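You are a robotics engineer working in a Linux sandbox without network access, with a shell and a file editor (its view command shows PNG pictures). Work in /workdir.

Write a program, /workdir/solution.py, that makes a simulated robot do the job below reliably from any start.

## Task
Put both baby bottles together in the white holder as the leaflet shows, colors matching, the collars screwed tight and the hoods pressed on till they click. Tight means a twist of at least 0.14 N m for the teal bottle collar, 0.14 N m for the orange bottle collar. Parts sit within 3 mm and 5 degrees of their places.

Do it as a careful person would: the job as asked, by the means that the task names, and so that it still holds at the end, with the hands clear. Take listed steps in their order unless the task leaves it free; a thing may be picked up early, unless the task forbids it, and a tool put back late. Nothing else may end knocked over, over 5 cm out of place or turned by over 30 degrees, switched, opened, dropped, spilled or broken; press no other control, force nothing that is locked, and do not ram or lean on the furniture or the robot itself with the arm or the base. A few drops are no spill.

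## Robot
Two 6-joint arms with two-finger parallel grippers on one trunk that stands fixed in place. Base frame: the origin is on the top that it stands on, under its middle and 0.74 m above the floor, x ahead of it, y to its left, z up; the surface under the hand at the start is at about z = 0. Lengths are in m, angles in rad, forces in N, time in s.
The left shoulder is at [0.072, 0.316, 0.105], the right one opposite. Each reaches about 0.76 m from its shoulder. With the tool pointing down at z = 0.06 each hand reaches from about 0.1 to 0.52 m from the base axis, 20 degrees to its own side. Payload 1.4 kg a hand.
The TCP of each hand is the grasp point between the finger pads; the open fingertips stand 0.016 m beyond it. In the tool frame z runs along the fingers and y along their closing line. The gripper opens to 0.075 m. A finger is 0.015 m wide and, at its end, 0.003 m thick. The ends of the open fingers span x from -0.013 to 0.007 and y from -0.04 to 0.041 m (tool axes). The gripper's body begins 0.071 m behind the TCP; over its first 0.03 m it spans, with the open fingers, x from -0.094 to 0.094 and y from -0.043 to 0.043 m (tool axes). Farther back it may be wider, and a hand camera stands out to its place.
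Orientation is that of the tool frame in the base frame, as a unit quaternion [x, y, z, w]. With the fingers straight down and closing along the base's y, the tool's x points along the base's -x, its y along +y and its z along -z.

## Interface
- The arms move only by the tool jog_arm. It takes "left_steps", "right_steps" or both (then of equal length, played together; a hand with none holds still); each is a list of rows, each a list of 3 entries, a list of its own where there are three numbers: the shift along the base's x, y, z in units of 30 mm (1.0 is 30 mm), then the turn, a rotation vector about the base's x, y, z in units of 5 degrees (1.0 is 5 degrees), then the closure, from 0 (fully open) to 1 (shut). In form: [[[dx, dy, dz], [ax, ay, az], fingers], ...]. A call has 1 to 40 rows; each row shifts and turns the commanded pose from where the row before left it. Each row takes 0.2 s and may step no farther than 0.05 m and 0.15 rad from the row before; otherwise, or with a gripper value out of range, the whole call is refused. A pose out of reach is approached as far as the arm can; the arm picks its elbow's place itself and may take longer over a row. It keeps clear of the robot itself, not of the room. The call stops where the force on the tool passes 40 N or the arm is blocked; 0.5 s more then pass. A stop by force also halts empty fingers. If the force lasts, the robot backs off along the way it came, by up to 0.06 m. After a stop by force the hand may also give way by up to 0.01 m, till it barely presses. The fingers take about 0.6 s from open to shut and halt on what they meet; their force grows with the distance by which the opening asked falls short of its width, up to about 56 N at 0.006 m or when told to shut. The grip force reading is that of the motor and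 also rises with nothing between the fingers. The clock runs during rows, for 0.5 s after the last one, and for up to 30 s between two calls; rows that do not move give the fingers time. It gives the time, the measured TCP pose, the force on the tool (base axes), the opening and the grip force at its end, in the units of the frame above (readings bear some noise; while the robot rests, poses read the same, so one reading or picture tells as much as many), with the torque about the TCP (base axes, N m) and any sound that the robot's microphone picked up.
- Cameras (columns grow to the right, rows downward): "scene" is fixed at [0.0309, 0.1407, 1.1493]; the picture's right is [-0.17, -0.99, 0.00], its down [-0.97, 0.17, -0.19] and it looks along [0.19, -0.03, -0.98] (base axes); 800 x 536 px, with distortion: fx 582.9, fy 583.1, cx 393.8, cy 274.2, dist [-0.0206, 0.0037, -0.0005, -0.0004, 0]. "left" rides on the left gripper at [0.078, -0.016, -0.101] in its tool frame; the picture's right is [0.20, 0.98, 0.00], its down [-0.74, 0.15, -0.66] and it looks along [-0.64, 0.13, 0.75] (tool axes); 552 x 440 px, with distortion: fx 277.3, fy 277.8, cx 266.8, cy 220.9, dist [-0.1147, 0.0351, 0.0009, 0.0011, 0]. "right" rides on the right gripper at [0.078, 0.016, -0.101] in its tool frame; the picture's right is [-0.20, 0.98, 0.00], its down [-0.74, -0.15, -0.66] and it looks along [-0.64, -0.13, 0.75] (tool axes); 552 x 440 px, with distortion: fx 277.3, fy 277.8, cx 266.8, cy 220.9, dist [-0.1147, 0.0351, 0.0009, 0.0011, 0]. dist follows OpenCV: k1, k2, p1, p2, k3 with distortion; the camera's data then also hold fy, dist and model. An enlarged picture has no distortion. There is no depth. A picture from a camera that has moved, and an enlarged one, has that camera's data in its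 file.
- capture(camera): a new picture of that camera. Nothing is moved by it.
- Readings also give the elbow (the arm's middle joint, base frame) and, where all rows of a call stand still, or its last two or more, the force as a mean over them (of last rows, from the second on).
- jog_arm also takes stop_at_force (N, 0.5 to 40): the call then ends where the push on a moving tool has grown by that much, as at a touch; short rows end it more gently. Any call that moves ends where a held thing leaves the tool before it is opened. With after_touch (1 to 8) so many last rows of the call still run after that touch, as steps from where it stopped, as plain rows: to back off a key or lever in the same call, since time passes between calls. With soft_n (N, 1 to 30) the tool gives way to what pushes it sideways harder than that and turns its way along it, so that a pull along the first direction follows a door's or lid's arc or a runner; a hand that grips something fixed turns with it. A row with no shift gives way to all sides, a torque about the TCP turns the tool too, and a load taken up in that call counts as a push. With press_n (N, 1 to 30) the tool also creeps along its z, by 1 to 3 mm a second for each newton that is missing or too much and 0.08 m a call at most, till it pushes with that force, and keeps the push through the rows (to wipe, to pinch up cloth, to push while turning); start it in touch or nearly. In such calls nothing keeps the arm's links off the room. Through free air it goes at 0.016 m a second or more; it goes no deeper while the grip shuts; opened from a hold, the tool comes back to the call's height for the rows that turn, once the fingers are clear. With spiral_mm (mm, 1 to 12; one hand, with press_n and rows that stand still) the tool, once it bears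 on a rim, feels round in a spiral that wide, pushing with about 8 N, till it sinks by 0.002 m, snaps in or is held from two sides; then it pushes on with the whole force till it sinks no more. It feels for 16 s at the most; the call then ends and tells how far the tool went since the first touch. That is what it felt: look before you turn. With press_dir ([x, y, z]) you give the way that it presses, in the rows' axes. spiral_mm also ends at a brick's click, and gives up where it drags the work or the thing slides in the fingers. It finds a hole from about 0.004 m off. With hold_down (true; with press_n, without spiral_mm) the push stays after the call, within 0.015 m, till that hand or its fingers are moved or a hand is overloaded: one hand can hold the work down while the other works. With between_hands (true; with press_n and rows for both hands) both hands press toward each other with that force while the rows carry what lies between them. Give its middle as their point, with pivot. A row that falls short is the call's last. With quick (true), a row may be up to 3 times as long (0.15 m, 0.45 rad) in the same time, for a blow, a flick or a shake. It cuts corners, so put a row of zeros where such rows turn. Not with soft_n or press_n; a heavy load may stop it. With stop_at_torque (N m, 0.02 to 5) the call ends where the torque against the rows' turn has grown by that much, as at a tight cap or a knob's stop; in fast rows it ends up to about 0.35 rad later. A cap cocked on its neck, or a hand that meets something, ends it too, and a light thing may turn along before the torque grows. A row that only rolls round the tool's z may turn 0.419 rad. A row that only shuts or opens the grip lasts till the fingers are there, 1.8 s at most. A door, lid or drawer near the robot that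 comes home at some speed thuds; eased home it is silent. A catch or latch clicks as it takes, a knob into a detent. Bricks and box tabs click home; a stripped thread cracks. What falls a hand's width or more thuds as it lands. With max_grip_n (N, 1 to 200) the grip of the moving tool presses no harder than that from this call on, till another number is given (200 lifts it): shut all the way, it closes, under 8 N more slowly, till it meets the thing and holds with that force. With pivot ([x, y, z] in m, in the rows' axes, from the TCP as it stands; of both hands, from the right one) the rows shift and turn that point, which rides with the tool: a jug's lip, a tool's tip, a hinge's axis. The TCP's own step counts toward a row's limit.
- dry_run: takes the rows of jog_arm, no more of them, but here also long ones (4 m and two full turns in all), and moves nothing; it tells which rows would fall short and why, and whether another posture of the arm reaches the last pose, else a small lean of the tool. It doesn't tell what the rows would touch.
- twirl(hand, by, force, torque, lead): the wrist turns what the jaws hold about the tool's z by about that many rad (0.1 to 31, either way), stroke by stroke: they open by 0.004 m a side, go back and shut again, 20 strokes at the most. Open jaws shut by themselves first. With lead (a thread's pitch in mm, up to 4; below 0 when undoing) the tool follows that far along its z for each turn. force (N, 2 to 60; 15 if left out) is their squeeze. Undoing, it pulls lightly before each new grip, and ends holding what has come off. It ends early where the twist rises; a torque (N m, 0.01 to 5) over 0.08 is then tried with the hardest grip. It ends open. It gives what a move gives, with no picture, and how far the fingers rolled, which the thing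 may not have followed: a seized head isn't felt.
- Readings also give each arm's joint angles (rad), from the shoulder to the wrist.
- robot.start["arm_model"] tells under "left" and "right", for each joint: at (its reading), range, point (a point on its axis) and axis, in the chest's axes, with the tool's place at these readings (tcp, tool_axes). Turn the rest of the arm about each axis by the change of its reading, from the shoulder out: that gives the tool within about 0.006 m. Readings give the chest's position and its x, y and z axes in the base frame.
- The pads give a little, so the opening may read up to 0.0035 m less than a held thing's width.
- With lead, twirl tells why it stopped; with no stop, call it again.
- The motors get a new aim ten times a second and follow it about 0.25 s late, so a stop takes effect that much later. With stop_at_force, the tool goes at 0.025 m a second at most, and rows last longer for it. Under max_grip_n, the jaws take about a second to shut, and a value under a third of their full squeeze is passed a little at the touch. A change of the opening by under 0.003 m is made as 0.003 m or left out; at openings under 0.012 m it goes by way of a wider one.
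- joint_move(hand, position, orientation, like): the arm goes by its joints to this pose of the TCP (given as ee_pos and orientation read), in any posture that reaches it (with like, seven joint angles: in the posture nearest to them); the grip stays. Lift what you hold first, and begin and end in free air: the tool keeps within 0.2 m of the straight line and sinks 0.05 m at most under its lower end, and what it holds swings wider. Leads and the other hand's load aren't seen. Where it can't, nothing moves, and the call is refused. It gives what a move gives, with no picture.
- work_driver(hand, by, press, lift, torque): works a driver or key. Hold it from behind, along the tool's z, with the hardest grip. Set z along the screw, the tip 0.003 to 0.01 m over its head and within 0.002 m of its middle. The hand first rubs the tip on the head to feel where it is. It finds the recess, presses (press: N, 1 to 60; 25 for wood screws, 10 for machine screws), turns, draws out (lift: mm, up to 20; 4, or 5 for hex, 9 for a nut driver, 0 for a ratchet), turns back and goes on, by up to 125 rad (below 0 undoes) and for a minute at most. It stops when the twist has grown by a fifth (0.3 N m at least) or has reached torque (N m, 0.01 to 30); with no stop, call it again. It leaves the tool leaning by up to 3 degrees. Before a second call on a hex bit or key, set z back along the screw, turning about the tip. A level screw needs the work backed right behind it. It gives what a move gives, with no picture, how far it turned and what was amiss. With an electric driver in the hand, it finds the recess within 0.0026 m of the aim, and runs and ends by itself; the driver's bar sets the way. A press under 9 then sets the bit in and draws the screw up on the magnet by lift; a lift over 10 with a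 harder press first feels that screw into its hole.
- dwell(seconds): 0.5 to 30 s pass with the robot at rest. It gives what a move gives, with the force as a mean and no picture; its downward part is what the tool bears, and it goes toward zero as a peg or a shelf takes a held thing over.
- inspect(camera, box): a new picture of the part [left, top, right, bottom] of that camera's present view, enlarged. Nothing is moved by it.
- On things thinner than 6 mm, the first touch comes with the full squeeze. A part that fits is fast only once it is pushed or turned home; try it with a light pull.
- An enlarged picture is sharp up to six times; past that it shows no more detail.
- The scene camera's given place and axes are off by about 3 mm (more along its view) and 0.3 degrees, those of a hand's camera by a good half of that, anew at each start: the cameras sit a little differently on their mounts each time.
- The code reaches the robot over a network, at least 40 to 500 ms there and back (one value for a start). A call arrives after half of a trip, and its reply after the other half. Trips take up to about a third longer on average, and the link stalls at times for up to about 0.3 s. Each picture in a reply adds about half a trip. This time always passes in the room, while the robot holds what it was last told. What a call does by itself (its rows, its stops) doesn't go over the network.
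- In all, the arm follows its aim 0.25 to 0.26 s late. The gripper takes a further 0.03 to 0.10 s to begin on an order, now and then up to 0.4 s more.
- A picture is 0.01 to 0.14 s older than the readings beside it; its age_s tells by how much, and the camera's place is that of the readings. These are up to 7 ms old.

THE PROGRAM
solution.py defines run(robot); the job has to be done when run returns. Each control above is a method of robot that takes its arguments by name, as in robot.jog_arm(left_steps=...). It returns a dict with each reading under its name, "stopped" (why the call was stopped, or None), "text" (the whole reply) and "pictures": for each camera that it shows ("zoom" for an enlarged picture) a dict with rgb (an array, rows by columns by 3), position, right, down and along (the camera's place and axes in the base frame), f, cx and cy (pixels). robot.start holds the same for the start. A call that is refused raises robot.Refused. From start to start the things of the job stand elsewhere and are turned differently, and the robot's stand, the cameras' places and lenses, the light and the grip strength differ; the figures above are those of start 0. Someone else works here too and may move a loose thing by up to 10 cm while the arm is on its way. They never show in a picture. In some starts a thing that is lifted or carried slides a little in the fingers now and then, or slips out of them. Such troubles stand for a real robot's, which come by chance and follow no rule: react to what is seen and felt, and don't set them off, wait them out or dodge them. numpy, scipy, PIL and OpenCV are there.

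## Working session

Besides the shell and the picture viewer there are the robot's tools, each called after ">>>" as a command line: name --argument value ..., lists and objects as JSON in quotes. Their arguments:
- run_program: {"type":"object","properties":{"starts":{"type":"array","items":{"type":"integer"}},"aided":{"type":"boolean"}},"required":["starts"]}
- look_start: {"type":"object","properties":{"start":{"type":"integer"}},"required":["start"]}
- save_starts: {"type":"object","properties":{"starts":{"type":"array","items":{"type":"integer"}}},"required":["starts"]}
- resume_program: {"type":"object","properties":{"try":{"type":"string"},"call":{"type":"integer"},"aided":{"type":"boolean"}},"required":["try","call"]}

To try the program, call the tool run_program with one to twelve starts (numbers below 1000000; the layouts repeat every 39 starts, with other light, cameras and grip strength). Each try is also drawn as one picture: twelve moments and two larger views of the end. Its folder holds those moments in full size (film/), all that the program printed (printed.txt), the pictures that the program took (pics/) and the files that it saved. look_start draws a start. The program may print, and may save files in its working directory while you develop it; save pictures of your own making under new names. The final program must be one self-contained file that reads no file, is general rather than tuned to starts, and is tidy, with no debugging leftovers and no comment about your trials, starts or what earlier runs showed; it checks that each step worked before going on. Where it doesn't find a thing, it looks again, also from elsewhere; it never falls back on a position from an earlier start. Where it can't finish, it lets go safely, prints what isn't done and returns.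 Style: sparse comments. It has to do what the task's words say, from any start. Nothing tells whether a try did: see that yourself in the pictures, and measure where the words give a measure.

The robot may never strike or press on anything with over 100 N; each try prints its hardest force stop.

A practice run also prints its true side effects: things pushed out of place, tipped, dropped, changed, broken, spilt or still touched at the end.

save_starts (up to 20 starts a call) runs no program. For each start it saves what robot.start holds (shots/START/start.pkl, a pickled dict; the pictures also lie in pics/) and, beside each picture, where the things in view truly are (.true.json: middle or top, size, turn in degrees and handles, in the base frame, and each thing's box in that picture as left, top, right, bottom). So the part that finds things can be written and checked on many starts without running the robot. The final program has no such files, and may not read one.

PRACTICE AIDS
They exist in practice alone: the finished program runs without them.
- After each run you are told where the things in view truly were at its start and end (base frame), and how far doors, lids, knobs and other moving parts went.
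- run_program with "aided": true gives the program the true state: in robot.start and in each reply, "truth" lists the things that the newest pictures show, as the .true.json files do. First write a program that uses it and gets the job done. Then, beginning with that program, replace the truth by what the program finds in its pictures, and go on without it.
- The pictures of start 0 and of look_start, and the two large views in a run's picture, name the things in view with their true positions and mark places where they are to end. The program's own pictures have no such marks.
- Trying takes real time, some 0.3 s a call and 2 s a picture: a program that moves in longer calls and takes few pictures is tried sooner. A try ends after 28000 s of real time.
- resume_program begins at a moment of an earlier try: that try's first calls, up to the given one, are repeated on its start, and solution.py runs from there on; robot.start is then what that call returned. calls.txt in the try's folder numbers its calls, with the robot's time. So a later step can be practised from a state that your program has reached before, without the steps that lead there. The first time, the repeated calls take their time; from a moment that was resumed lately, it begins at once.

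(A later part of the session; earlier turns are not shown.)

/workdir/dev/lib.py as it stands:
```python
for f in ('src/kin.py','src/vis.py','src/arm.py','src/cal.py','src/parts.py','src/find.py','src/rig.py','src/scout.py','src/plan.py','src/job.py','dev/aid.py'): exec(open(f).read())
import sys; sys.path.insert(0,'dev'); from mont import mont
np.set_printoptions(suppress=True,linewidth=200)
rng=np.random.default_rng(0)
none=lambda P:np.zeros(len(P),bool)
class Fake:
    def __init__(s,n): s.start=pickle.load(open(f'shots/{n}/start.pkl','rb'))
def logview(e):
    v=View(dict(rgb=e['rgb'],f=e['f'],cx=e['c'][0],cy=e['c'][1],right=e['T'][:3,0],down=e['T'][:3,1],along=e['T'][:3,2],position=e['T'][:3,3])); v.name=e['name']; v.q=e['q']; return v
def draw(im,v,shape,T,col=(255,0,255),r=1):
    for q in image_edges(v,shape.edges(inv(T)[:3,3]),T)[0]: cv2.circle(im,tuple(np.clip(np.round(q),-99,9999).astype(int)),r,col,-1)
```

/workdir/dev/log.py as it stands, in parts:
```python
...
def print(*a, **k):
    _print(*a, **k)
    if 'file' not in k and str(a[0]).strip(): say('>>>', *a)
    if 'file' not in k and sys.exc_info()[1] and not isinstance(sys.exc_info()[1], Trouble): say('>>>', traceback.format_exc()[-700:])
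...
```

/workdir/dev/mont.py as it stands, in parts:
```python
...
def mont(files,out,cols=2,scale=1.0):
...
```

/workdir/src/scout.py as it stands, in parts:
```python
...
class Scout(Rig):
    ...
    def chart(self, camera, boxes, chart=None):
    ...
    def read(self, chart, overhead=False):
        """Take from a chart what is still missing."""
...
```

>>> run_program --starts '[78,79,84,85,87,88,89,90,91,94]' --aided true

```text
start 78: the program ran to its end; ended at 783 s after 533 calls; force stops 0; side effects: none; picture: runs/027_start78/film.png
truly, at the start (base frame, m): bottle holder middle [0.385, 0.137, 0.016], turned -107.0 degrees; tall baby bottle middle [0.329, 0.425, 0.07], turned -85.0 degrees; long vent tube middle [0.214, 0.253, 0.013], turned -54.0 degrees; wide teat middle [0.504, 0.487, 0.019], turned 59.0 degrees; short baby bottle middle [0.224, 0.384, 0.045], turned 131.0 degrees; short vent tube middle [0.462, 0.589, 0.017], turned 135.0 degrees; wide teat middle [0.141, 0.14, 0.019], turned -16.0 degrees; teal bottle collar middle [0.219, 0.049, 0.01], turned 161.0 degrees; teal bottle hood middle [0.256, -0.176, 0.024], turned -146.0 degrees; orange bottle collar middle [0.241, -0.085, 0.01], turned -75.0 degrees; orange bottle hood middle [0.434, -0.045, 0.024], turned 85.0 degrees; pink button rim middle [0.315, -0.34, 0.012], turned -90.0 degrees; orange button rim middle [0.385, -0.41, 0.012], turned -90.0 degrees; red button rim middle [0.315, -0.41, 0.012], turned -90.0 degrees; blue button rim middle [0.245, -0.34, 0.012], turned -90.0 degrees; green button rim middle [0.385, -0.48, 0.012], turned -90.0 degrees
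truly, at the end (base frame, m): bottle holder middle [0.384, 0.139, 0.016], turned -108.0 degrees; tall baby bottle middle [0.399, 0.189, 0.076], turned -128.0 degrees; long vent tube middle [0.399, 0.189, 0.087], turned 69.0 degrees; wide teat middle [0.262, 0.125, 0.019], turned 11.0 degrees; short baby bottle middle [0.363, 0.105, 0.057], turned 25.0 degrees; short vent tube middle [0.356, 0.122, 0.05], turned 145.0 degrees; wide teat middle [0.336, 0.206, 0.012], turned -124.0 degrees; teal bottle collar middle [0.219, 0.049, 0.01], turned 161.0 degrees; teal bottle hood middle [0.256, -0.176, 0.024], turned -146.0 degrees; orange bottle collar middle [0.241, -0.085, 0.01], turned -75.0 degrees; orange bottle hood middle [0.434, -0.045, 0.024], turned 85.0 degrees; yellow button rim middle [0.245, -0.48, 0.012], turned -90.0 degrees; purple button rim middle [0.245, -0.41, 0.012], turned -90.0 degrees; teal button rim middle [0.315, -0.48, 0.012], turned -90.0 degrees; red button rim middle [0.315, -0.41, 0.012], turned -90.0 degrees; blue button rim middle [0.245, -0.34, 0.012], turned -90.0 degrees

start 79: the program ran to its end; ended at 655 s after 430 calls; force stops 0; side effects: none; picture: runs/027_start79/film.png
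truly, at the start (base frame, m): bottle holder middle [0.199, -0.144, 0.016], turned -103.0 degrees; tall baby bottle middle [0.227, 0.041, 0.07], turned 128.0 degrees; long vent tube middle [0.354, -0.06, 0.013], turned 106.0 degrees; wide teat middle [0.386, 0.183, 0.025], turned 120.0 degrees; short baby bottle middle [0.297, 0.201, 0.045], turned -23.0 degrees; short vent tube middle [0.209, 0.163, 0.013], turned -25.0 degrees; wide teat middle [0.141, 0.125, 0.019], turned 95.0 degrees; teal bottle collar middle [0.294, -0.494, 0.01], turned -135.0 degrees; teal bottle hood middle [0.184, -0.371, 0.024], turned 152.0 degrees; orange bottle collar middle [0.381, -0.261, 0.01], turned -153.0 degrees; orange bottle hood middle [0.28, -0.377, 0.024], turned -157.0 degrees; drying stand middle [0.415, 0.171, 0.023], turned -95.0 degrees; leaflet middle [0.596, -0.065, 0.133], turned -89.0 degrees; pink button rim middle [0.315, -0.64, 0.012], turned -90.0 degrees; blue button rim middle [0.245, -0.64, 0.012], turned -90.0 degrees
truly, at the end (base frame, m): bottle holder middle [0.199, -0.144, 0.016], turned -103.0 degrees; tall baby bottle middle [0.287, -0.103, 0.027], turned 167.0 degrees; long vent tube middle [0.142, 0.031, 0.013], turned 111.0 degrees; wide teat middle [0.386, 0.183, 0.025], turned 120.0 degrees; short baby bottle middle [0.188, -0.194, 0.051], turned -104.0 degrees; short vent tube middle [0.209, 0.163, 0.013], turned -25.0 degrees; wide teat middle [0.141, 0.125, 0.019], turned 95.0 degrees; teal bottle collar middle [0.294, -0.494, 0.01], turned -135.0 degrees; teal bottle hood middle [0.184, -0.371, 0.024], turned 152.0 degrees; orange bottle collar middle [0.381, -0.261, 0.01], turned -153.0 degrees; orange bottle hood middle [0.28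, -0.377, 0.024], turned -157.0 degrees; blue button rim middle [0.245, -0.64, 0.012], turned -90.0 degrees; pink button rim middle [0.315, -0.64, 0.012], turned -90.0 degrees; purple button rim middle [0.245, -0.71, 0.012], turned -90.0 degrees; red button rim middle [0.315, -0.71, 0.012], turned -90.0 degrees

start 84: the program ran to its end; ended at 858 s after 532 calls; force stops 0; side effects: none; picture: runs/027_start84/film.png
truly, at the start (base frame, m): bottle holder middle [0.213, -0.227, 0.016], turned -64.0 degrees; tall baby bottle middle [0.085, 0.143, 0.07], turned 21.0 degrees; long vent tube middle [0.302, 0.371, 0.013], turned 63.0 degrees; wide teat middle [0.526, 0.172, 0.019], turned 65.0 degrees; short baby bottle middle [0.31, 0.08, 0.045], turned 69.0 degrees; short vent tube middle [0.466, 0.037, 0.013], turned -64.0 degrees; wide teat middle [0.162, -0.003, 0.019], turned -62.0 degrees; teal bottle collar middle [0.401, -0.46, 0.01], turned -152.0 degrees; teal bottle hood middle [0.149, -0.447, 0.024], turned -7.0 degrees; orange bottle collar middle [0.362, -0.302, 0.01], turned -69.0 degrees; orange bottle hood middle [0.438, -0.146, 0.024], turned -136.0 degrees; drying stand middle [0.407, 0.124, 0.023], turned -89.0 degrees; leaflet middle [0.602, -0.109, 0.133], turned -88.0 degrees; pink button rim middle [0.315, -0.64, 0.012], turned -90.0 degrees; blue button rim middle [0.245, -0.64, 0.012], turned -90.0 degrees; orange button rim middle [0.385, -0.71, 0.012], turned -90.0 degrees
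truly, at the end (base frame, m): bottle holder middle [0.214, -0.226, 0.016], turned -65.0 degrees; tall baby bottle middle [0.123, -0.052, 0.028], turned 104.0 degrees; long vent tube middle [0.268, 0.15, 0.013], turned 169.0 degrees; wide teat middle [0.526, 0.172, 0.019], turned 65.0 degrees; short baby bottle middle [0.235, -0.272, 0.051], turned -11.0 degrees; short vent tube middle [0.466, 0.037, 0.013], turned -64.0 degrees; wide teat middle [0.162, -0.003, 0.019], turned -62.0 degrees; teal bottle collar middle [0.401, -0.46, 0.01], turned -152.0 degrees; teal bottle hood middle [0.149, -0.447, 0.024], turned -7.0 degrees; orange bottle collar middle [0.362, -0.302, 0.01], turned -69.0 degrees; orange bottle hood middle [0.438, -0.146, 0.024], turned -136.0 degrees; blue button rim middle [0.245, -0.64, 0.012], turned -90.0 degrees; pink button rim middle [0.315, -0.64, 0.012], turned -90.0 degrees; purple button rim middle [0.245, -0.71, 0.012], turned -90.0 degrees; red button rim middle [0.315, -0.71, 0.012], turned -90.0 degrees

start 85: the program ran to its end; ended at 749 s after 459 calls; force stops 0; side effects: none; picture: runs/027_start85/film.png
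truly, at the start (base frame, m): bottle holder middle [0.217, 0.299, 0.016], turned -122.0 degrees; tall baby bottle middle [0.325, 0.535, 0.07], turned 76.0 degrees; long vent tube middle [0.221, 0.538, 0.013], turned -36.0 degrees; wide teat middle [0.385, 0.187, 0.019], turned 145.0 degrees; short baby bottle middle [0.412, 0.307, 0.045], turned 156.0 degrees; short vent tube middle [0.109, 0.665, 0.013], turned 179.0 degrees; wide teat middle [0.356, 0.09, 0.019], turned 81.0 degrees; teal bottle collar middle [0.174, -0.001, 0.01], turned -79.0 degrees; teal bottle hood middle [0.422, -0.043, 0.024], turned 149.0 degrees; orange bottle collar middle [0.233, 0.096, 0.01], turned 32.0 degrees; orange bottle hood middle [0.434, 0.084, 0.024], turned 88.0 degrees; orange button rim middle [0.385, -0.31, 0.012], turned -90.0 degrees; green button rim middle [0.385, -0.38, 0.012], turned -90.0 degrees; red button rim middle [0.315, -0.31, 0.012], turned -90.0 degrees; pink button rim middle [0.315, -0.24, 0.012], turned -90.0 degrees; teal button rim middle [0.315, -0.38, 0.012], turned -90.0 degrees
truly, at the end (base frame, m): bottle holder middle [0.217, 0.299, 0.016], turned -122.0 degrees; tall baby bottle middle [0.244, 0.344, 0.076], turned 56.0 degrees; long vent tube middle [0.221, 0.538, 0.013], turned -36.0 degrees; wide teat middle [0.385, 0.187, 0.019], turned 145.0 degrees; short baby bottle middle [0.289, 0.186, 0.027], turned 13.0 degrees; short vent tube middle [0.274, -0.062, 0.013], turned 26.0 degrees; wide teat middle [0.356, 0.09, 0.019], turned 81.0 degrees; teal bottle collar middle [0.174, -0.001, 0.01], turned -79.0 degrees; teal bottle hood middle [0.422, -0.043, 0.024], turned 149.0 degrees; orange bottle collar middle [0.233, 0.096,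 0.01], turned 32.0 degrees; orange bottle hood middle [0.434, 0.084, 0.024], turned 88.0 degrees; yellow button rim middle [0.245, -0.38, 0.012], turned -90.0 degrees; teal button rim middle [0.315, -0.38, 0.012], turned -90.0 degrees; purple button rim middle [0.245, -0.31, 0.012], turned -90.0 degrees; red button rim middle [0.315, -0.31, 0.012], turned -90.0 degrees; green button rim middle [0.385, -0.38, 0.012], turned -90.0 degrees

start 87: the program did not end by itself; ended at 141 s after 63 calls; force stops 0; side effects: none; picture: runs/027_start87/film.png
truly, at the start (base frame, m): bottle holder middle [0.302, 0.184, 0.016], turned -93.0 degrees; tall baby bottle middle [0.197, 0.336, 0.07], turned -2.0 degrees; long vent tube middle [0.324, 0.408, 0.013], turned -177.0 degrees; wide teat middle [0.511, 0.429, 0.019], turned 39.0 degrees; short baby bottle middle [0.419, 0.17, 0.045], turned 85.0 degrees; short vent tube middle [0.135, 0.472, 0.013], turned 18.0 degrees; wide teat middle [0.433, 0.079, 0.019], turned -109.0 degrees; teal bottle collar middle [0.333, -0.026, 0.01], turned 32.0 degrees; teal bottle hood middle [0.206, -0.042, 0.024], turned -127.0 degrees; orange bottle collar middle [0.197, 0.121, 0.01], turned -13.0 degrees; orange bottle hood middle [0.492, -0.192, 0.024], turned -112.0 degrees; pink button rim middle [0.315, -0.34, 0.012], turned -90.0 degrees; orange button rim middle [0.385, -0.41, 0.012], turned -90.0 degrees; red button rim middle [0.315, -0.41, 0.012], turned -90.0 degrees; green button rim middle [0.385, -0.48, 0.012], turned -90.0 degrees; teal button rim middle [0.315, -0.48, 0.012], turned -90.0 degrees
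truly, at the end (base frame, m): bottle holder middle [0.302, 0.184, 0.016], turned -93.0 degrees; tall baby bottle middle [0.197, 0.336, 0.07], turned -2.0 degrees; long vent tube middle [0.324, 0.408, 0.013], turned -177.0 degrees; wide teat middle [0.511, 0.429, 0.019], turned 39.0 degrees; short baby bottle middle [0.419, 0.17, 0.045], turned 85.0 degrees; short vent tube middle [0.135, 0.472, 0.013], turned 18.0 degrees; wide teat middle [0.433, 0.079, 0.019], turned -109.0 degrees; teal bottle collar middle [0.333, -0.026, 0.01], turned 32.0 degrees; teal bottle hood middle [0.206, -0.042, 0.024], turned -127.0 degrees; orange bottle collar middle [0.197, 0.121, 0.01], turned -13.0 degrees; orange bottle hood middle [0.492, -0.192, 0.024], turned -112.0 degrees; drying stand middle [0.41, 0.435, 0.023], turned -90.0 degrees; yellow button rim middle [0.245, -0.48, 0.012], turned -90.0 degrees; purple button rim middle [0.245, -0.41, 0.012], turned -90.0 degrees

start 88: the program did not end by itself; ended at 56 s after 29 calls; force stops 0; side effects: none; picture: runs/027_start88/film.png
truly, at the start (base frame, m): bottle holder middle [0.23, 0.21, 0.016], turned 4.0 degrees; tall baby bottle middle [0.195, 0.316, 0.07], turned 89.0 degrees; long vent tube middle [0.148, 0.635, 0.013], turned -57.0 degrees; wide teat middle [0.158, 0.434, 0.019], turned -164.0 degrees; short baby bottle middle [0.33, 0.409, 0.045], turned 94.0 degrees; short vent tube middle [0.309, 0.587, 0.013], turned -171.0 degrees; wide teat middle [0.426, 0.243, 0.019], turned 149.0 degrees; teal bottle collar middle [0.31, 0.094, 0.01], turned 172.0 degrees; teal bottle hood middle [0.395, 0.157, 0.024], turned -12.0 degrees; orange bottle collar middle [0.179, 0.072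, 0.01], turned 138.0 degrees; pink button rim middle [0.315, -0.34, 0.012], turned -90.0 degrees; orange button rim middle [0.385, -0.41, 0.012], turned -90.0 degrees; drying stand middle [0.41, 0.435, 0.023], turned -90.0 degrees; red button rim middle [0.315, -0.41, 0.012], turned -90.0 degrees; blue button rim middle [0.245, -0.34, 0.012], turned -90.0 degrees; leaflet middle [0.605, 0.216, 0.133], turned -90.0 degrees
truly, at the end (base frame, m): bottle holder middle [0.23, 0.21, 0.016], turned 4.0 degrees; tall baby bottle middle [0.195, 0.316, 0.07], turned 89.0 degrees; long vent tube middle [0.148, 0.635, 0.013], turned -57.0 degrees; wide teat middle [0.158, 0.434, 0.019], turned -164.0 degrees; short baby bottle middle [0.33, 0.409, 0.045], turned 94.0 degrees; short vent tube middle [0.309, 0.587, 0.013], turned -171.0 degrees; wide teat middle [0.426, 0.243, 0.019], turned 149.0 degrees; teal bottle collar middle [0.31, 0.094, 0.01], turned 172.0 degrees; teal bottle hood middle [0.395, 0.157, 0.024], turned -12.0 degrees; orange bottle collar middle [0.179, 0.072, 0.01], turned 138.0 degrees; orange bottle hood middle [0.343, -0.064, 0.024], turned 35.0 degrees; blue button rim middle [0.245, -0.34, 0.012], turned -90.0 degrees; drying stand middle [0.41, 0.435, 0.023], turned -90.0 degrees; red button rim middle [0.315, -0.41, 0.012], turned -90.0 degrees; orange button rim middle [0.385, -0.41, 0.012], turned -90.0 degrees; purple button rim middle [0.245, -0.41, 0.012], turned -90.0 degrees

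start 89: the program ran to its end; ended at 802 s after 526 calls; force stops 0; side effects: none; picture: runs/027_start89/film.png
truly, at the start (base frame, m): bottle holder middle [0.234, 0.12, 0.016], turned 96.0 degrees; tall baby bottle middle [0.195, 0.372, 0.027], turned 170.0 degrees; long vent tube middle [0.403, 0.322, 0.015], turned 137.0 degrees; wide teat middle [0.435, -0.055, 0.019], turned 3.0 degrees; short baby bottle middle [0.528, 0.333, 0.045], turned 81.0 degrees; short vent tube middle [0.261, 0.493, 0.013], turned -39.0 degrees; wide teat middle [0.297, 0.385, 0.019], turned -168.0 degrees; teal bottle collar middle [0.154, -0.323, 0.01], turned 86.0 degrees; teal bottle hood middle [0.143, -0.13, 0.024], turned -34.0 degrees; orange bottle collar middle [0.316, -0.154, 0.01], turned 85.0 degrees; orange bottle hood middle [0.387, -0.294, 0.024], turned 143.0 degrees; pink button rim middle [0.315, -0.49, 0.012], turned -90.0 degrees; blue button rim middle [0.245, -0.49, 0.012], turned -90.0 degrees; orange button rim middle [0.385, -0.56, 0.012], turned -90.0 degrees; purple button rim middle [0.245, -0.56, 0.012], turned -90.0 degrees; green button rim middle [0.385, -0.63, 0.012], turned -90.0 degrees
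truly, at the end (base frame, m): bottle holder middle [0.234, 0.12, 0.016], turned 96.0 degrees; tall baby bottle middle [0.371, -0.175, 0.027], turned -44.0 degrees; long vent tube middle [0.282, -0.037, 0.013], turned -86.0 degrees; wide teat middle [0.435, -0.055, 0.019], turned 3.0 degrees; short baby bottle middle [0.227, 0.172, 0.051], turned 100.0 degrees; short vent tube middle [0.226, 0.173, 0.062], turned 13.0 degrees; wide teat middle [0.297, 0.385, 0.019], turned -168.0 degrees; teal bottle collar middle [0.154, -0.323, 0.01], turned 86.0 degrees; teal bottle hood middle [0.143, -0.13, 0.024], turned -34.0 degrees; orange bottle collar middle [0.372, -0.25, 0.01], turned 94.0 degrees; orange bottle hood middle [0.391, -0.302, 0.024], turned 142.0 degrees; blue button rim middle [0.245, -0.49, 0.012], turned -90.0 degrees; pink button rim middle [0.315, -0.49, 0.012], turned -90.0 degrees; purple button rim middle [0.245, -0.56, 0.012], turned -90.0 degrees; red button rim middle [0.315, -0.56, 0.012], turned -90.0 degrees; orange button rim middle [0.385, -0.56, 0.012], turned -90.0 degrees

start 90: the program ran to its end; ended at 1495 s after 944 calls; force stops 0; side effects: none; picture: runs/027_start90/film.png
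truly, at the start (base frame, m): bottle holder middle [0.309, 0.232, 0.016], turned 90.0 degrees; tall baby bottle middle [0.276, 0.527, 0.07], turned 94.0 degrees; long vent tube middle [0.123, 0.563, 0.013], turned -100.0 degrees; wide teat middle [0.447, 0.366, 0.019], turned -113.0 degrees; short baby bottle middle [0.16, 0.186, 0.045], turned 161.0 degrees; short vent tube middle [0.169, 0.668, 0.013], turned -176.0 degrees; wide teat middle [0.118, 0.437, 0.019], turned 25.0 degrees; teal bottle collar middle [0.239, 0.006, 0.01], turned 52.0 degrees; teal bottle hood middle [0.166, 0.098, 0.024], turned 174.0 degrees; orange bottle collar middle [0.381, -0.061, 0.01], turned 179.0 degrees; orange bottle hood middle [0.437, 0.187, 0.024], turned 3.0 degrees; orange button rim middle [0.385, -0.31, 0.012], turned -90.0 degrees; green button rim middle [0.385, -0.38, 0.012], turned -90.0 degrees; red button rim middle [0.315, -0.31, 0.012], turned -90.0 degrees; pink button rim middle [0.315, -0.24, 0.012], turned -90.0 degrees; teal button rim middle [0.315, -0.38, 0.012], turned -90.0 degrees
truly, at the end (base frame, m): bottle holder middle [0.31, 0.232, 0.016], turned 90.0 degrees; tall baby bottle middle [0.309, 0.179, 0.076], turned 145.0 degrees; long vent tube middle [0.31, 0.179, 0.087], turned 176.0 degrees; wide teat middle [0.311, 0.286, 0.118], turned 130.0 degrees; short baby bottle middle [0.311, 0.286, 0.051], turned 41.0 degrees; short vent tube middle [0.311, 0.286, 0.062], turned -62.0 degrees; teal bottle collar middle [0.309, 0.179, 0.145], turned -116.0 degrees; teal bottle hood middle [0.309, 0.179, 0.17], turned -106.0 degrees; orange bottle collar middle [0.311, 0.286, 0.095], turned 117.0 degrees; orange bottle hood middle [0.311,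 0.286, 0.12], turned 50.0 degrees; yellow button rim middle [0.245, -0.38, 0.012], turned -90.0 degrees; teal button rim middle [0.315, -0.38, 0.012], turned -90.0 degrees; purple button rim middle [0.245, -0.31, 0.012], turned -90.0 degrees; red button rim middle [0.315, -0.31, 0.012], turned -90.0 degrees; green button rim middle [0.385, -0.38, 0.012], turned -90.0 degrees; orange button rim middle [0.385, -0.31, 0.012], turned -90.0 degrees

start 91: the program did not end by itself; ended at 109 s after 60 calls; force stops 0; side effects: none; picture: runs/027_start91/film.png
truly, at the start (base frame, m): bottle holder middle [0.255, -0.099, 0.016], turned -90.0 degrees; tall baby bottle middle [0.204, 0.341, 0.07], turned -60.0 degrees; long vent tube middle [0.131, 0.04, 0.013], turned -159.0 degrees; wide teat middle [0.494, 0.2, 0.019], turned -180.0 degrees; short baby bottle middle [0.317, 0.078, 0.045], turned -52.0 degrees; short vent tube middle [0.172, 0.211, 0.013], turned 99.0 degrees; wide teat middle [0.369, -0.186, 0.019], turned 99.0 degrees; teal bottle collar middle [0.308, -0.365, 0.01], turned 13.0 degrees; teal bottle hood middle [0.172, -0.496, 0.024], turned 93.0 degrees; orange bottle collar middle [0.205, -0.344, 0.01], turned -164.0 degrees; orange bottle hood middle [0.395, -0.376, 0.024], turned 2.0 degrees; drying stand middle [0.41, 0.135, 0.023], turned -90.0 degrees; leaflet middle [0.577, -0.077, 0.133], turned -90.0 degrees; pink button rim middle [0.315, -0.64, 0.012], turned -90.0 degrees; blue button rim middle [0.245, -0.64, 0.012], turned -90.0 degrees; orange button rim middle [0.385, -0.71, 0.012], turned -90.0 degrees
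truly, at the end (base frame, m): bottle holder middle [0.255, -0.099, 0.016], turned -90.0 degrees; tall baby bottle middle [0.204, 0.341, 0.07], turned -60.0 degrees; long vent tube middle [0.131, 0.04, 0.013], turned -159.0 degrees; wide teat middle [0.494, 0.2, 0.019], turned -180.0 degrees; short baby bottle middle [0.317, 0.078, 0.045], turned -52.0 degrees; wide teat middle [0.369, -0.186, 0.019], turned 99.0 degrees; teal bottle collar middle [0.308, -0.365, 0.01], turned 13.0 degrees; orange bottle hood middle [0.395, -0.376, 0.024], turned 2.0 degrees

start 94: the program did not end by itself; ended at 139 s after 63 calls; force stops 0; side effects: none; picture: runs/027_start94/film.png
truly, at the start (base frame, m): bottle holder middle [0.149, -0.027, 0.016], turned 115.0 degrees; tall baby bottle middle [0.367, 0.56, 0.07], turned -160.0 degrees; long vent tube middle [0.367, 0.013, 0.013], turned 177.0 degrees; wide teat middle [0.29, 0.12, 0.019], turned -47.0 degrees; short baby bottle middle [0.299, 0.455, 0.045], turned -79.0 degrees; short vent tube middle [0.379, 0.487, 0.013], turned 95.0 degrees; wide teat middle [0.208, 0.446, 0.019], turned 138.0 degrees; teal bottle collar middle [0.197, -0.265, 0.01], turned -104.0 degrees; teal bottle hood middle [0.332, -0.109, 0.024], turned 80.0 degrees; orange bottle collar middle [0.258, 0.273, 0.01], turned 111.0 degrees; orange bottle hood middle [0.378, -0.295, 0.024], turned 160.0 degrees; pink button rim middle [0.315, -0.44, 0.012], turned -90.0 degrees; blue button rim middle [0.245, -0.44, 0.012], turned -90.0 degrees; orange button rim middle [0.385, -0.51, 0.012], turned -90.0 degrees; red button rim middle [0.315, -0.51, 0.012], turned -90.0 degrees; drying stand middle [0.41, 0.335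, 0.023], turned -90.0 degrees
truly, at the end (base frame, m): bottle holder middle [0.149, -0.027, 0.016], turned 115.0 degrees; tall baby bottle middle [0.367, 0.56, 0.07], turned -160.0 degrees; long vent tube middle [0.367, 0.013, 0.013], turned 177.0 degrees; wide teat middle [0.29, 0.12, 0.019], turned -47.0 degrees; short baby bottle middle [0.299, 0.455, 0.045], turned -79.0 degrees; short vent tube middle [0.379, 0.487, 0.013], turned 95.0 degrees; wide teat middle [0.208, 0.446, 0.019], turned 138.0 degrees; teal bottle hood middle [0.332, -0.109, 0.024], turned 80.0 degrees; orange bottle collar middle [0.258, 0.273, 0.01], turned 111.0 degrees; orange bottle hood middle [0.378, -0.295, 0.024], turned 160.0 degrees; blue button rim middle [0.245, -0.44, 0.012], turned -90.0 degrees
```

```bash
cd /workdir; free -m; cat /sys/fs/cgroup/memory.max /sys/fs/cgroup/memory.events 2>/dev/null; dmesg 2>/dev/null | grep -i -E 'oom|killed' | tail -5; ps aux --sort=-rss | head -5 | cut -c1-150; for s in 87 88 91 94; do echo == $s; tail -2 runs/027_start$s/trace.txt | cut -c1-120; cat runs/027_start$s/printed.txt | head -3; done; for s in 78 79 84 85 89 90; do echo == $s; ./tr 027_start$s '>>>|!!' 130; done
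```

```text
               total        used        free      shared  buff/cache   available
Mem:            3984         299        3739          13         138        3684
Swap:              0           0           0
USER       PID %CPU %MEM    VSZ   RSS TTY      STAT START   TIME COMMAND
root         1  0.2  0.3  65932 13592 ?        S<Ll 06:04   1:41 /process_api --firecracker-init --addr 0.0.0.0:2024 --max-ws-buffer-size 32768 --bloc
agent     6969  0.0  0.1   7112  4216 ?        R    17:13   0:00 ps aux --sort=-rss
agent     6960  0.0  0.0   6208  3472 ?        S    17:13   0:00 bash /dev/fd/3
== 87
  62  124    + teal collar (331,-25,10) t0 err(-2,1,-0) T0
  62  124    + teal hood (204,-41,24) t0 err(-2,1,0) T0
== 88
  24   40   read chart3 4s l0.58 s0.56 others 28 missing: ['short bottle', 'short vent', 'teat', 'orange collar', 'orang
  26   50  peer (300,-110,0)
== 91
  47   96   -> True
  48  100  overview
== 94
  48  118   -> True
  49  123  overview
== 78
 263  396 >>> Trouble: the teat is not where it was
 324  468 >>> Trouble: the teat does not show in the fingers
 365  522 >>> Trouble: the teat does not show in the fingers
 367  527  !! stopped in row 10 (left hand): the held thing left the tool; the commanded pose is now the measured one None
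 367  527 >>> Trouble: the teat slipped out
 429  630 >>> Trouble: the place of the teat is not where it was
 461  680 >>> Trouble: the place of the teat is not where it was
 491  720 >>> Trouble: the place of the teat is not where it was
 523  764 >>> Trouble: the place of the teat is not where it was
 533  783 >>> Not done: the teat is not on the orange side; the orange collar is not on the orange side; the orange hood is not on
== 79
  69  145 >>> Trouble: the short bottle is not where it was
 193  292 >>> Trouble: the tall vent does not show in the fingers
 229  345 >>> Trouble: the place of the tall vent is not where it was
 266  400 >>> Trouble: the place of the tall vent is not where it was
 302  457 >>> Trouble: the place of the tall vent is not where it was
 340  514 >>> Trouble: the place of the tall vent is not where it was
 382  578 >>> Trouble: the place of the tall vent is not where it was
 420  636 >>> Trouble: the place of the tall vent is not where it was
 430  655 >>> Not done: the short vent is not on the orange side; the teat is not on the orange side; the orange collar is not on 
== 84
 232  408 >>> Trouble: the tall vent does not show in the fingers
 236  420  !! stopped in row 1 (left hand): the held thing left the tool; the commanded pose is now the measured one None
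 236  420 >>> Trouble: the tall vent slipped out
 314  530 >>> Trouble: the place of the tall vent is not where it was
 351  584 >>> Trouble: the place of the tall vent is not where it was
 387  634 >>> Trouble: the place of the tall vent is not where it was
 446  724 >>> Trouble: the place of the tall vent is not where it was
 483  779 >>> Trouble: the place of the tall vent is not where it was
 521  836 >>> Trouble: the place of the tall vent is not where it was
 532  858 >>> Not done: the short vent is not on the orange side; the teat is not on the orange side; the orange collar is not on 
== 85
 187  318 >>> Trouble: the short vent does not show in the fingers
 229  380 >>> Trouble: the place of the short vent is not where it was
 266  438 >>> Trouble: the place of the short vent is not where it was
 305  497 >>> Trouble: the short vent does not show in the fingers
 341  556 >>> Trouble: the place of the short vent is not where it was
 378  615 >>> Trouble: the place of the short vent is not where it was
 414  670 >>> Trouble: the place of the short vent is not where it was
 449  727 >>> Trouble: the place of the short vent is not where it was
 459  749 >>> Not done: the short vent is not on the orange side; the teat is not on the orange side; the orange collar is not on 
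== 89
 187  300 >>> Trouble: the tall bottle does not go down
 324  482 >>> Trouble: the tall vent does not show in the fingers
 364  541 >>> Trouble: the place of the tall vent is not where it was
 387  576 >>> Trouble: the fingers do not get round the tall vent
 418  623 >>> Trouble: the place of the tall vent is not where it was
 460  697 >>> Trouble: np.int64(6)
 460  697 >>> tarts), key=lambda s: s[0]))
 493  750 >>> Trouble: np.int64(6)
 493  750 >>> tarts), key=lambda s: s[0]))
 523  796 >>> Trouble: np.int64(6)
 523  796 >>> tarts), key=lambda s: s[0]))
 526  802 >>> Not done: the teat is not on the orange side; the orange collar is not on the orange side; the orange hood is not on
== 90
 267  425  !! stopped in row 3 (left hand): the held thing left the tool; the commanded pose is now the measured one None
 267  425 >>> Trouble: the teat slipped out
 366  536  !! stopped in row 6 (left hand): the held thing left the tool; the commanded pose is now the measured one None
 366  536 >>> Trouble: the teat slipped out
 389  564 >>> Trouble: the teat is not where it was
 653  995  !! stopped in row 10 (left hand): the held thing left the tool; the commanded pose is now the measured one thud
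 653  995 >>> Trouble: the orange hood slipped out
 765 1233 >>> Trouble: the orange hood is not where it was
 864 1392  !! None snap
 938 1487  !! None snap
 944 1495 >>> Both bottles are together.
```

```bash
cd /workdir && ./tr 027_start79 . 140 | awk '$1>=178 && $1<=200'; ./tr 027_start78 . 140 | awk '$1>=310 && $1<=367' | grep -E 'see|lower|>>>'; ./tr 027_start89 . 140 | awk '$1>=100 && $1<=190' | grep -E 'tall|lower|>>>'
```

```text
 179  280  see tall vent v58 l Y  q0.86/0.58 q0.91/0.58 (213,-95,232) t1 err(1,-4,2) T1 in(-1.1,-0.9,5.9) -89
 179  280  see teal-stack v58 l None  q0.00/0.00 q0.00/0.00 (213,-95,76) t0 err(2,-2,0) T0
 180  280  holder v59 l None  q0.00/0.00 s0 (202,-146) err(3,-2)
 181  280  holder v60 s Y  q0.93/0.52 s0 (202,-146) err(3,-2)
 185  285  see tall vent v61 l Y  q0.68/0.26 q0.81/0.30 (214,-98,122) t3 err(2,-7,4) T1 in(-2.1,-0.9,5.9) -87
 185  285  see teal-stack v61 l Y  q0.77/0.57 q0.78/0.57 (214,-94,77) t0 err(3,-1,1) T0
 191  291  lower Y (0.0,0.2,0.0) [ 0. -1.  2.]
 193  292  see tall vent v62 l None  q0.94/0.12 (214,-94,98) t0 err(2,-7,3) T3 in(-2.1,-0.9,5.9) -87
 193  292  see tall vent v62 l None  q0.94/0.12 (214,-94,98) t0 err(2,-7,3) T3 in(-2.1,-0.9,5.9) -87
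 193  292 >>> Trouble: the tall vent does not show in the fingers
 193  292 set_aside L tall vent
 198  301  lower Y (0.4,-0.7,0.8) [-0. -0.  2.]
 314  460  lower Y (3.9,2.5,4.5) [1. 2. 6.]
 316  461  see teat v88 r Y  q0.72/0.85 q0.76/0.84 (370,90,121) t2 err(-2,2,-4) T2 in(-0.0,0.2,10.3) -39
 319  463  see teat v89 r N  q0.53/0.92 q0.55/0.98 (365,87,126) t1 err(1,1,-3) T1 in(-0.0,0.2,10.3) -39
 319  463  see teat v89 r Y  q0.53/1.00 q0.57/0.87 (364,86,127) t1 err(-0,-0,-2) T1 in(0.7,-0.6,8.8) -38
 319  463  see orange-stack v89 r Y  q0.77/0.63 q0.77/0.63 (369,87,50) t0 err(-2,0,-1) T0
 322  466  lower Y (0.2,-1.0,-0.6) [1. 2. 1.]
 324  468  see teat v90 r N  q0.43/1.00 q0.48/1.00 (371,87,117) t0 err(-2,-1,-2) T2 in(0.7,-0.6,8.8) -38
 324  468  see teat v90 r N  q0.42/1.00 q0.51/0.56 (371,87,117) t0 err(-2,-1,-2) T2 in(0.7,-0.6,8.8) -38
 324  468 >>> Trouble: the teat does not show in the fingers
 330  477  lower Y (-1.3,-0.2,0.1) [-0.  2.  0.]
 342  497  see teat v93 l Y  q0.76/1.00 q0.76/1.00 (282,190,19) t1 err(-4,2,0) T0
 348  503  lower Y (0.1,0.7,-0.8) [-1.  2.  1.]
 353  510  see teat v95 l Y  q0.61/0.88 q0.69/0.88 (281,189,70) t1 err(-4,2,0) T0 in(-0.3,0.1,8.7) -40
 356  514  see teat v96 l Y  q0.73/0.84 q0.74/0.84 (370,88,143) t1 err(-2,2,-0) T1 in(-0.7,0.1,9.0) -40
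 356  514  see orange-stack v96 l Y  q0.76/0.76 q0.77/0.76 (368,90,51) t0 err(-3,3,0) T0
 360  517  see teat v97 l Y  q0.80/0.88 q0.82/0.88 (368,90,132) t0 err(-2,3,-1) T0 in(-1.0,0.1,9.3) -39
 360  517  see orange-stack v97 l Y  q0.77/0.68 q0.75/0.68 (368,91,51) t0 err(-3,4,-0) T0
 363  521  lower Y (0.4,0.2,0.7) [-2.  2. -2.]
 365  522  see teat v98 l N  q0.38/0.97 q0.51/1.00 (368,91,120) t0 err(-3,3,-0) T4 in(-1.0,0.1,9.3) -39
 365  522  see teat v98 l N  q0.37/0.98 q0.38/0.81 (368,91,120) t0 err(-3,3,-0) T4 in(-1.0,0.1,9.3) -39
 365  522 >>> Trouble: the teat does not show in the fingers
 367  527 >>> Trouble: the teat slipped out
 109  219  lower Y (-0.7,-0.7,-0.6) [-1.  1. -0.]
 115  225 plan tall bottle _
 115  225 take L tall bottle 1.22
 119  232  see tall bottle v40 l Y  q0.96/0.87 (185,369,26) t91 err(-10,-3,-1) T90
 125  239  lower Y (0.5,-1.1,1.3) [-1.  2. 10.]
 132  247  see tall bottle v42 l Y  q0.74/0.73 q0.77/0.72 (185,372,76) t88 err(-10,-3,-4) T89 in(-0.6,0.1,1.4) -68
 132  247 place L tall bottle teal-stack
 135  257  see tall bottle v43 l N  q0.59/0.73 q0.61/0.73 (229,70,123) t1 err(-2,-1,1) T2 in(-0.6,0.1,1.4) -68
 135  257  see tall bottle v43 l Y  q0.58/0.73 q0.62/0.74 (230,69,124) t0 err(-1,-2,2) T2 in(-1.0,0.7,1.6) -68
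 141  261  see tall bottle v46 l Y  q0.63/0.73 q0.61/0.74 (232,68,110) t0 err(-0,-1,2) T2 in(-0.8,0.8,1.7) -68
 148  267  lower N (-0.2,1.1,26.3) [ 1. -1. -0.]
 151  269  see tall bottle v49 l Y  q0.67/0.74 q0.55/0.73 (230,71,108) t3 err(-0,-1,3) T5 in(-0.9,0.6,1.7) -70
 157  274  lower N (1.5,-0.0,26.1) [-0. -1. -2.]
 160  277  see tall bottle v52 l Y  q0.68/0.74 q0.69/0.73 (229,70,109) t4 err(0,-1,2) T6 in(-1.4,0.6,1.7) -74
 167  283  lower N (-0.6,1.9,27.4) [ 0. -0. -2.]
 170  285  see tall bottle v55 l Y  q0.65/0.73 q0.47/0.73 (230,68,109) t3 err(0,-2,4) T5 in(-2.7,0.8,2.0) -76
 177  292  lower N (0.5,0.1,28.7) [ 1. -1. -2.]
 180  294  see tall bottle v58 l Y  q0.71/0.73 q0.52/0.73 (233,69,111) t2 err(1,-3,4) T4 in(-3.7,1.0,2.6) -78
 186  299  lower N (1.0,-0.8,29.5) [-1. -1. -2.]
 187  300 >>> Trouble: the tall bottle does not go down
 187  300 set_aside L tall bottle
```

```bash
cd /workdir && ./vw 027_start78 4 400 88 89 90 98 && cp /tmp/m.png /tmp/m1.png && ./vw 027_start89 4 400 43 46 47 49 && python -c "
import cv2,sys
sys.path.insert(0,'dev'); from mont import mont
mont([cv2.imread('/tmp/m1.png'),cv2.imread('/tmp/m.png')],'/tmp/m.png',1)"; ./tr 027_start89 . 140 | awk '$1>=132 && $1<=152'
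```

```text
 132  247  see tall bottle v42 l Y  q0.74/0.73 q0.77/0.72 (185,372,76) t88 err(-10,-3,-4) T89 in(-0.6,0.1,1.4) -68
 132  247 place L tall bottle teal-stack
 135  257  see tall bottle v43 l N  q0.59/0.73 q0.61/0.73 (229,70,123) t1 err(-2,-1,1) T2 in(-0.6,0.1,1.4) -68
 135  257  see tall bottle v43 l Y  q0.58/0.73 q0.62/0.74 (230,69,124) t0 err(-1,-2,2) T2 in(-1.0,0.7,1.6) -68
 136  257  holder v44 l None  q0.00/0.00 s1 (226,120) err(-8,-0)
 137  257  holder v45 s Y  q0.98/0.19 s0 (226,120) err(-8,-0)
 141  261  see tall bottle v46 l Y  q0.63/0.73 q0.61/0.74 (232,68,110) t0 err(-0,-1,2) T2 in(-0.8,0.8,1.7) -68
 142  261  holder v47 l None  q0.00/0.00 s0 (226,120) err(-8,-0)
 143  261  holder v48 s Y  q1.00/0.20 s0 (226,120) err(-8,-0)
 148  267  lower N (-0.2,1.1,26.3) [ 1. -1. -0.]
 151  269  see tall bottle v49 l Y  q0.67/0.74 q0.55/0.73 (230,71,108) t3 err(-0,-1,3) T5 in(-0.9,0.6,1.7) -70
 152  269  holder v50 l None  q0.00/0.00 s0 (226,120) err(-8,-0)
```

View /tmp/m.png

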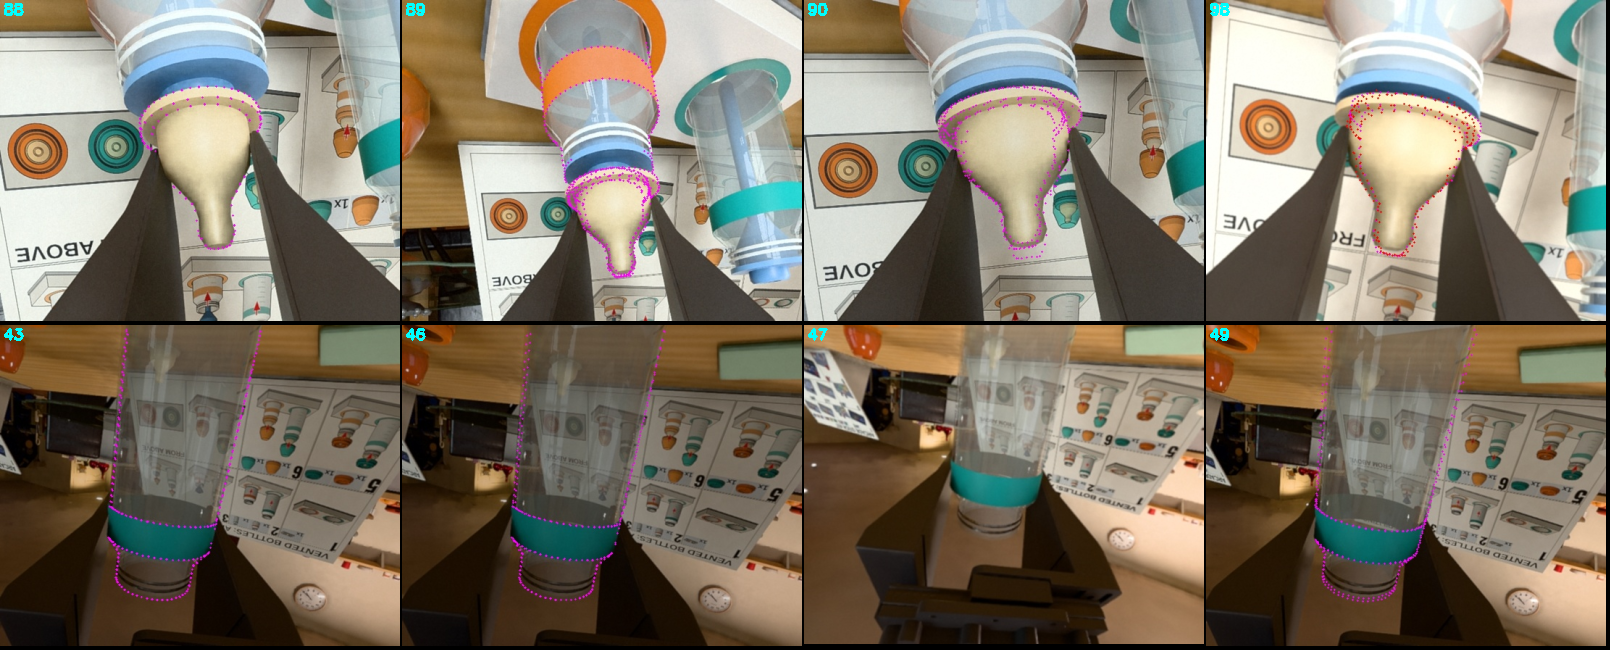

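```bash
cd /workdir && cat dev/td8.py | head -40; ls /usr/bin/time 2>&1; sed -n 1,30p dev/td.py
```

```text
exec(open('dev/td.py').read().split("if __name__")[0])
NAMES={'tall bottle':'tall baby bottle','short bottle':'short baby bottle','tall vent':'long vent tube','short vent':'short vent tube','teat':'wide teat'}
tname=lambda p:NAMES.get(p.name) or p.name.replace(' ',' bottle ')
def report(job,c,th):
    s=' '.join('%s%.2f'%(k[0],v) for k,v in job.shares.items())+' pegs%d cl%d'%(len(job.pegs),len(job.others))
    def err(name,T,h):
        mid=carry(T,[0,0,h/2]); o=min([o for o in th if o['name']==name],key=lambda o:np.linalg.norm(o['centre']-mid))
        return 1000*np.linalg.norm(o['centre']-mid),abs(min(o['tilt'],180-o['tilt'])-np.degrees(np.arccos(abs(T[2,2]).clip(0,1)))) if T[2,2]>-.9 else 180
    for p in job.parts:
        nm=p.name[0]+p.kind[:2]
        if p.T is None:
            vis=min(c.known[tuple(np.clip(c.project(carry(truthT(o),p.outline())).astype(int),0,[1899,999]).T[::-1])].mean() for o in th if o['name']==tname(p))
            g=[err(tname(p),x.T,p.shape.height) for x in job.guesses if x.name==p.name]
            s+=' %s:%s'%(nm,'MISS' if vis>.85 else 'hid')+''.join('?(%.0f,%.0f)'%e for e in g)
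        else:
            d,a=err(tname(p),p.T,p.shape.height)
            if d>18 or a>15: s+=' %s!BAD(%.0f,%.0f)'%(nm,d,a)
    return s
if __name__=='__main__':
  for n in map(int,sys.argv[1:]):
    t0=time.time(); job,c=chart(n); job.calibrated=True; job.read(c,True); print(n,report(job,c,truth_of(n)),'%.0fs'%(time.time()-t0),flush=True)
    for b in job.others:
        P=carry(b.T,np.array([[x,y,0] for x,y in((-1,-1),(-1,1),(1,1),(1,-1))])*b.half); cv2.polylines(c.rgb,[c.project(P*[1,1,0]).astype(np.int32)],True,(255,0,255),2)
    for p in job.parts:
        if p.T is not None: draw(c.rgb,c,p.shape,inv(c.T)@p.T,(0,255,255))
    cv2.imwrite('/tmp/d%d.png'%n,cv2.resize(c.rgb[150:,50:1850],None,fx=.5,fy=.5,interpolation=cv2.INTER_AREA)[...,::-1])
ls: cannot access '/usr/bin/time': No such file or directory
exec(open('dev/lib.py').read())
import json,os
def armballs(job,grow=0.02):
    out=[]
    for a in job.arms.values():
        C,r=a.balls(job.joints(a)); out.append(np.c_[C,r+grow])
    return np.vstack(out)
def truth_of(n):
    th=json.load(open(f'shots/{n%39}/pics/000_scene.true.json'))['things']
    if n%39==31: th.append({'name':'wide teat','centre':[0.406,0.39,0.012],'size':[.042,.042,.038],'yaw':-22,'tilt':115})
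    return th
def chart(n):
    if n<39:
        job=Job(Fake(n)); v=job.lens['scene']; c=Chart(v.T[:3,3]); c.add(v,armballs(job))
    else:
        L=pickle.load(open(f'tiles/{n}.pkl','rb')); job=Job(Fake(n%39)); c=Chart(L[0]['T'][:3,3])
        for e in L: c.add(logview(e),e['balls']+[0,0,0,.02])
    c.colour(); return job,c
if __name__=='__main__':
    ims=[]
    for n in map(int,sys.argv[1:]):
        job,c=chart(n); m=c.maps
        im=sum(m[t][...,None]*np.array(col) for t,col in((TEAL,(0,160,160)),(ORANGE,(255,110,0)),(BLUE,(0,0,255)),(GREEN,(0,200,0)),(WHITE,(110,110,110)),(CREAM,(130,0,60))))
        ims.append(cv2.resize(np.hstack([c.rgb[100:,50:1850],np.clip(im,0,255).astype(np.uint8)[100:,50:1850]]),None,fx=.5,fy=.5,interpolation=cv2.INTER_AREA))
    cv2.imwrite('/tmp/m.png',np.vstack(ims)[...,::-1])
```

```bash
cd /workdir && ls tiles | tr '\n' ' '; cat > /tmp/t.py <<'E'
__name__='x'
exec(open('dev/td8.py').read())
import resource
rss=lambda:resource.getrusage(0).ru_maxrss//1024
print('base',rss())
n=int(sorted(os.listdir('tiles'))[0][:-4])
job,c=chart(n); print('colour',rss()); job.calibrated=True; job.read(c,True); print('read',rss(),list(c.blurs)); job.table=c
job2,c2=chart(n); job2.calibrated=True; job2.read(c2,True); print('second',rss())
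E
OMP_NUM_THREADS=1 python /tmp/t.py
```

```text
42.pkl 50.pkl 53.pkl 55.pkl 58.pkl 64.pkl 70.pkl 74.pkl base 80
colour 393
read 416 [1.0, -1.0, 2.0, -2.0, 0.8, 4.0, -4.0]
second 677
```

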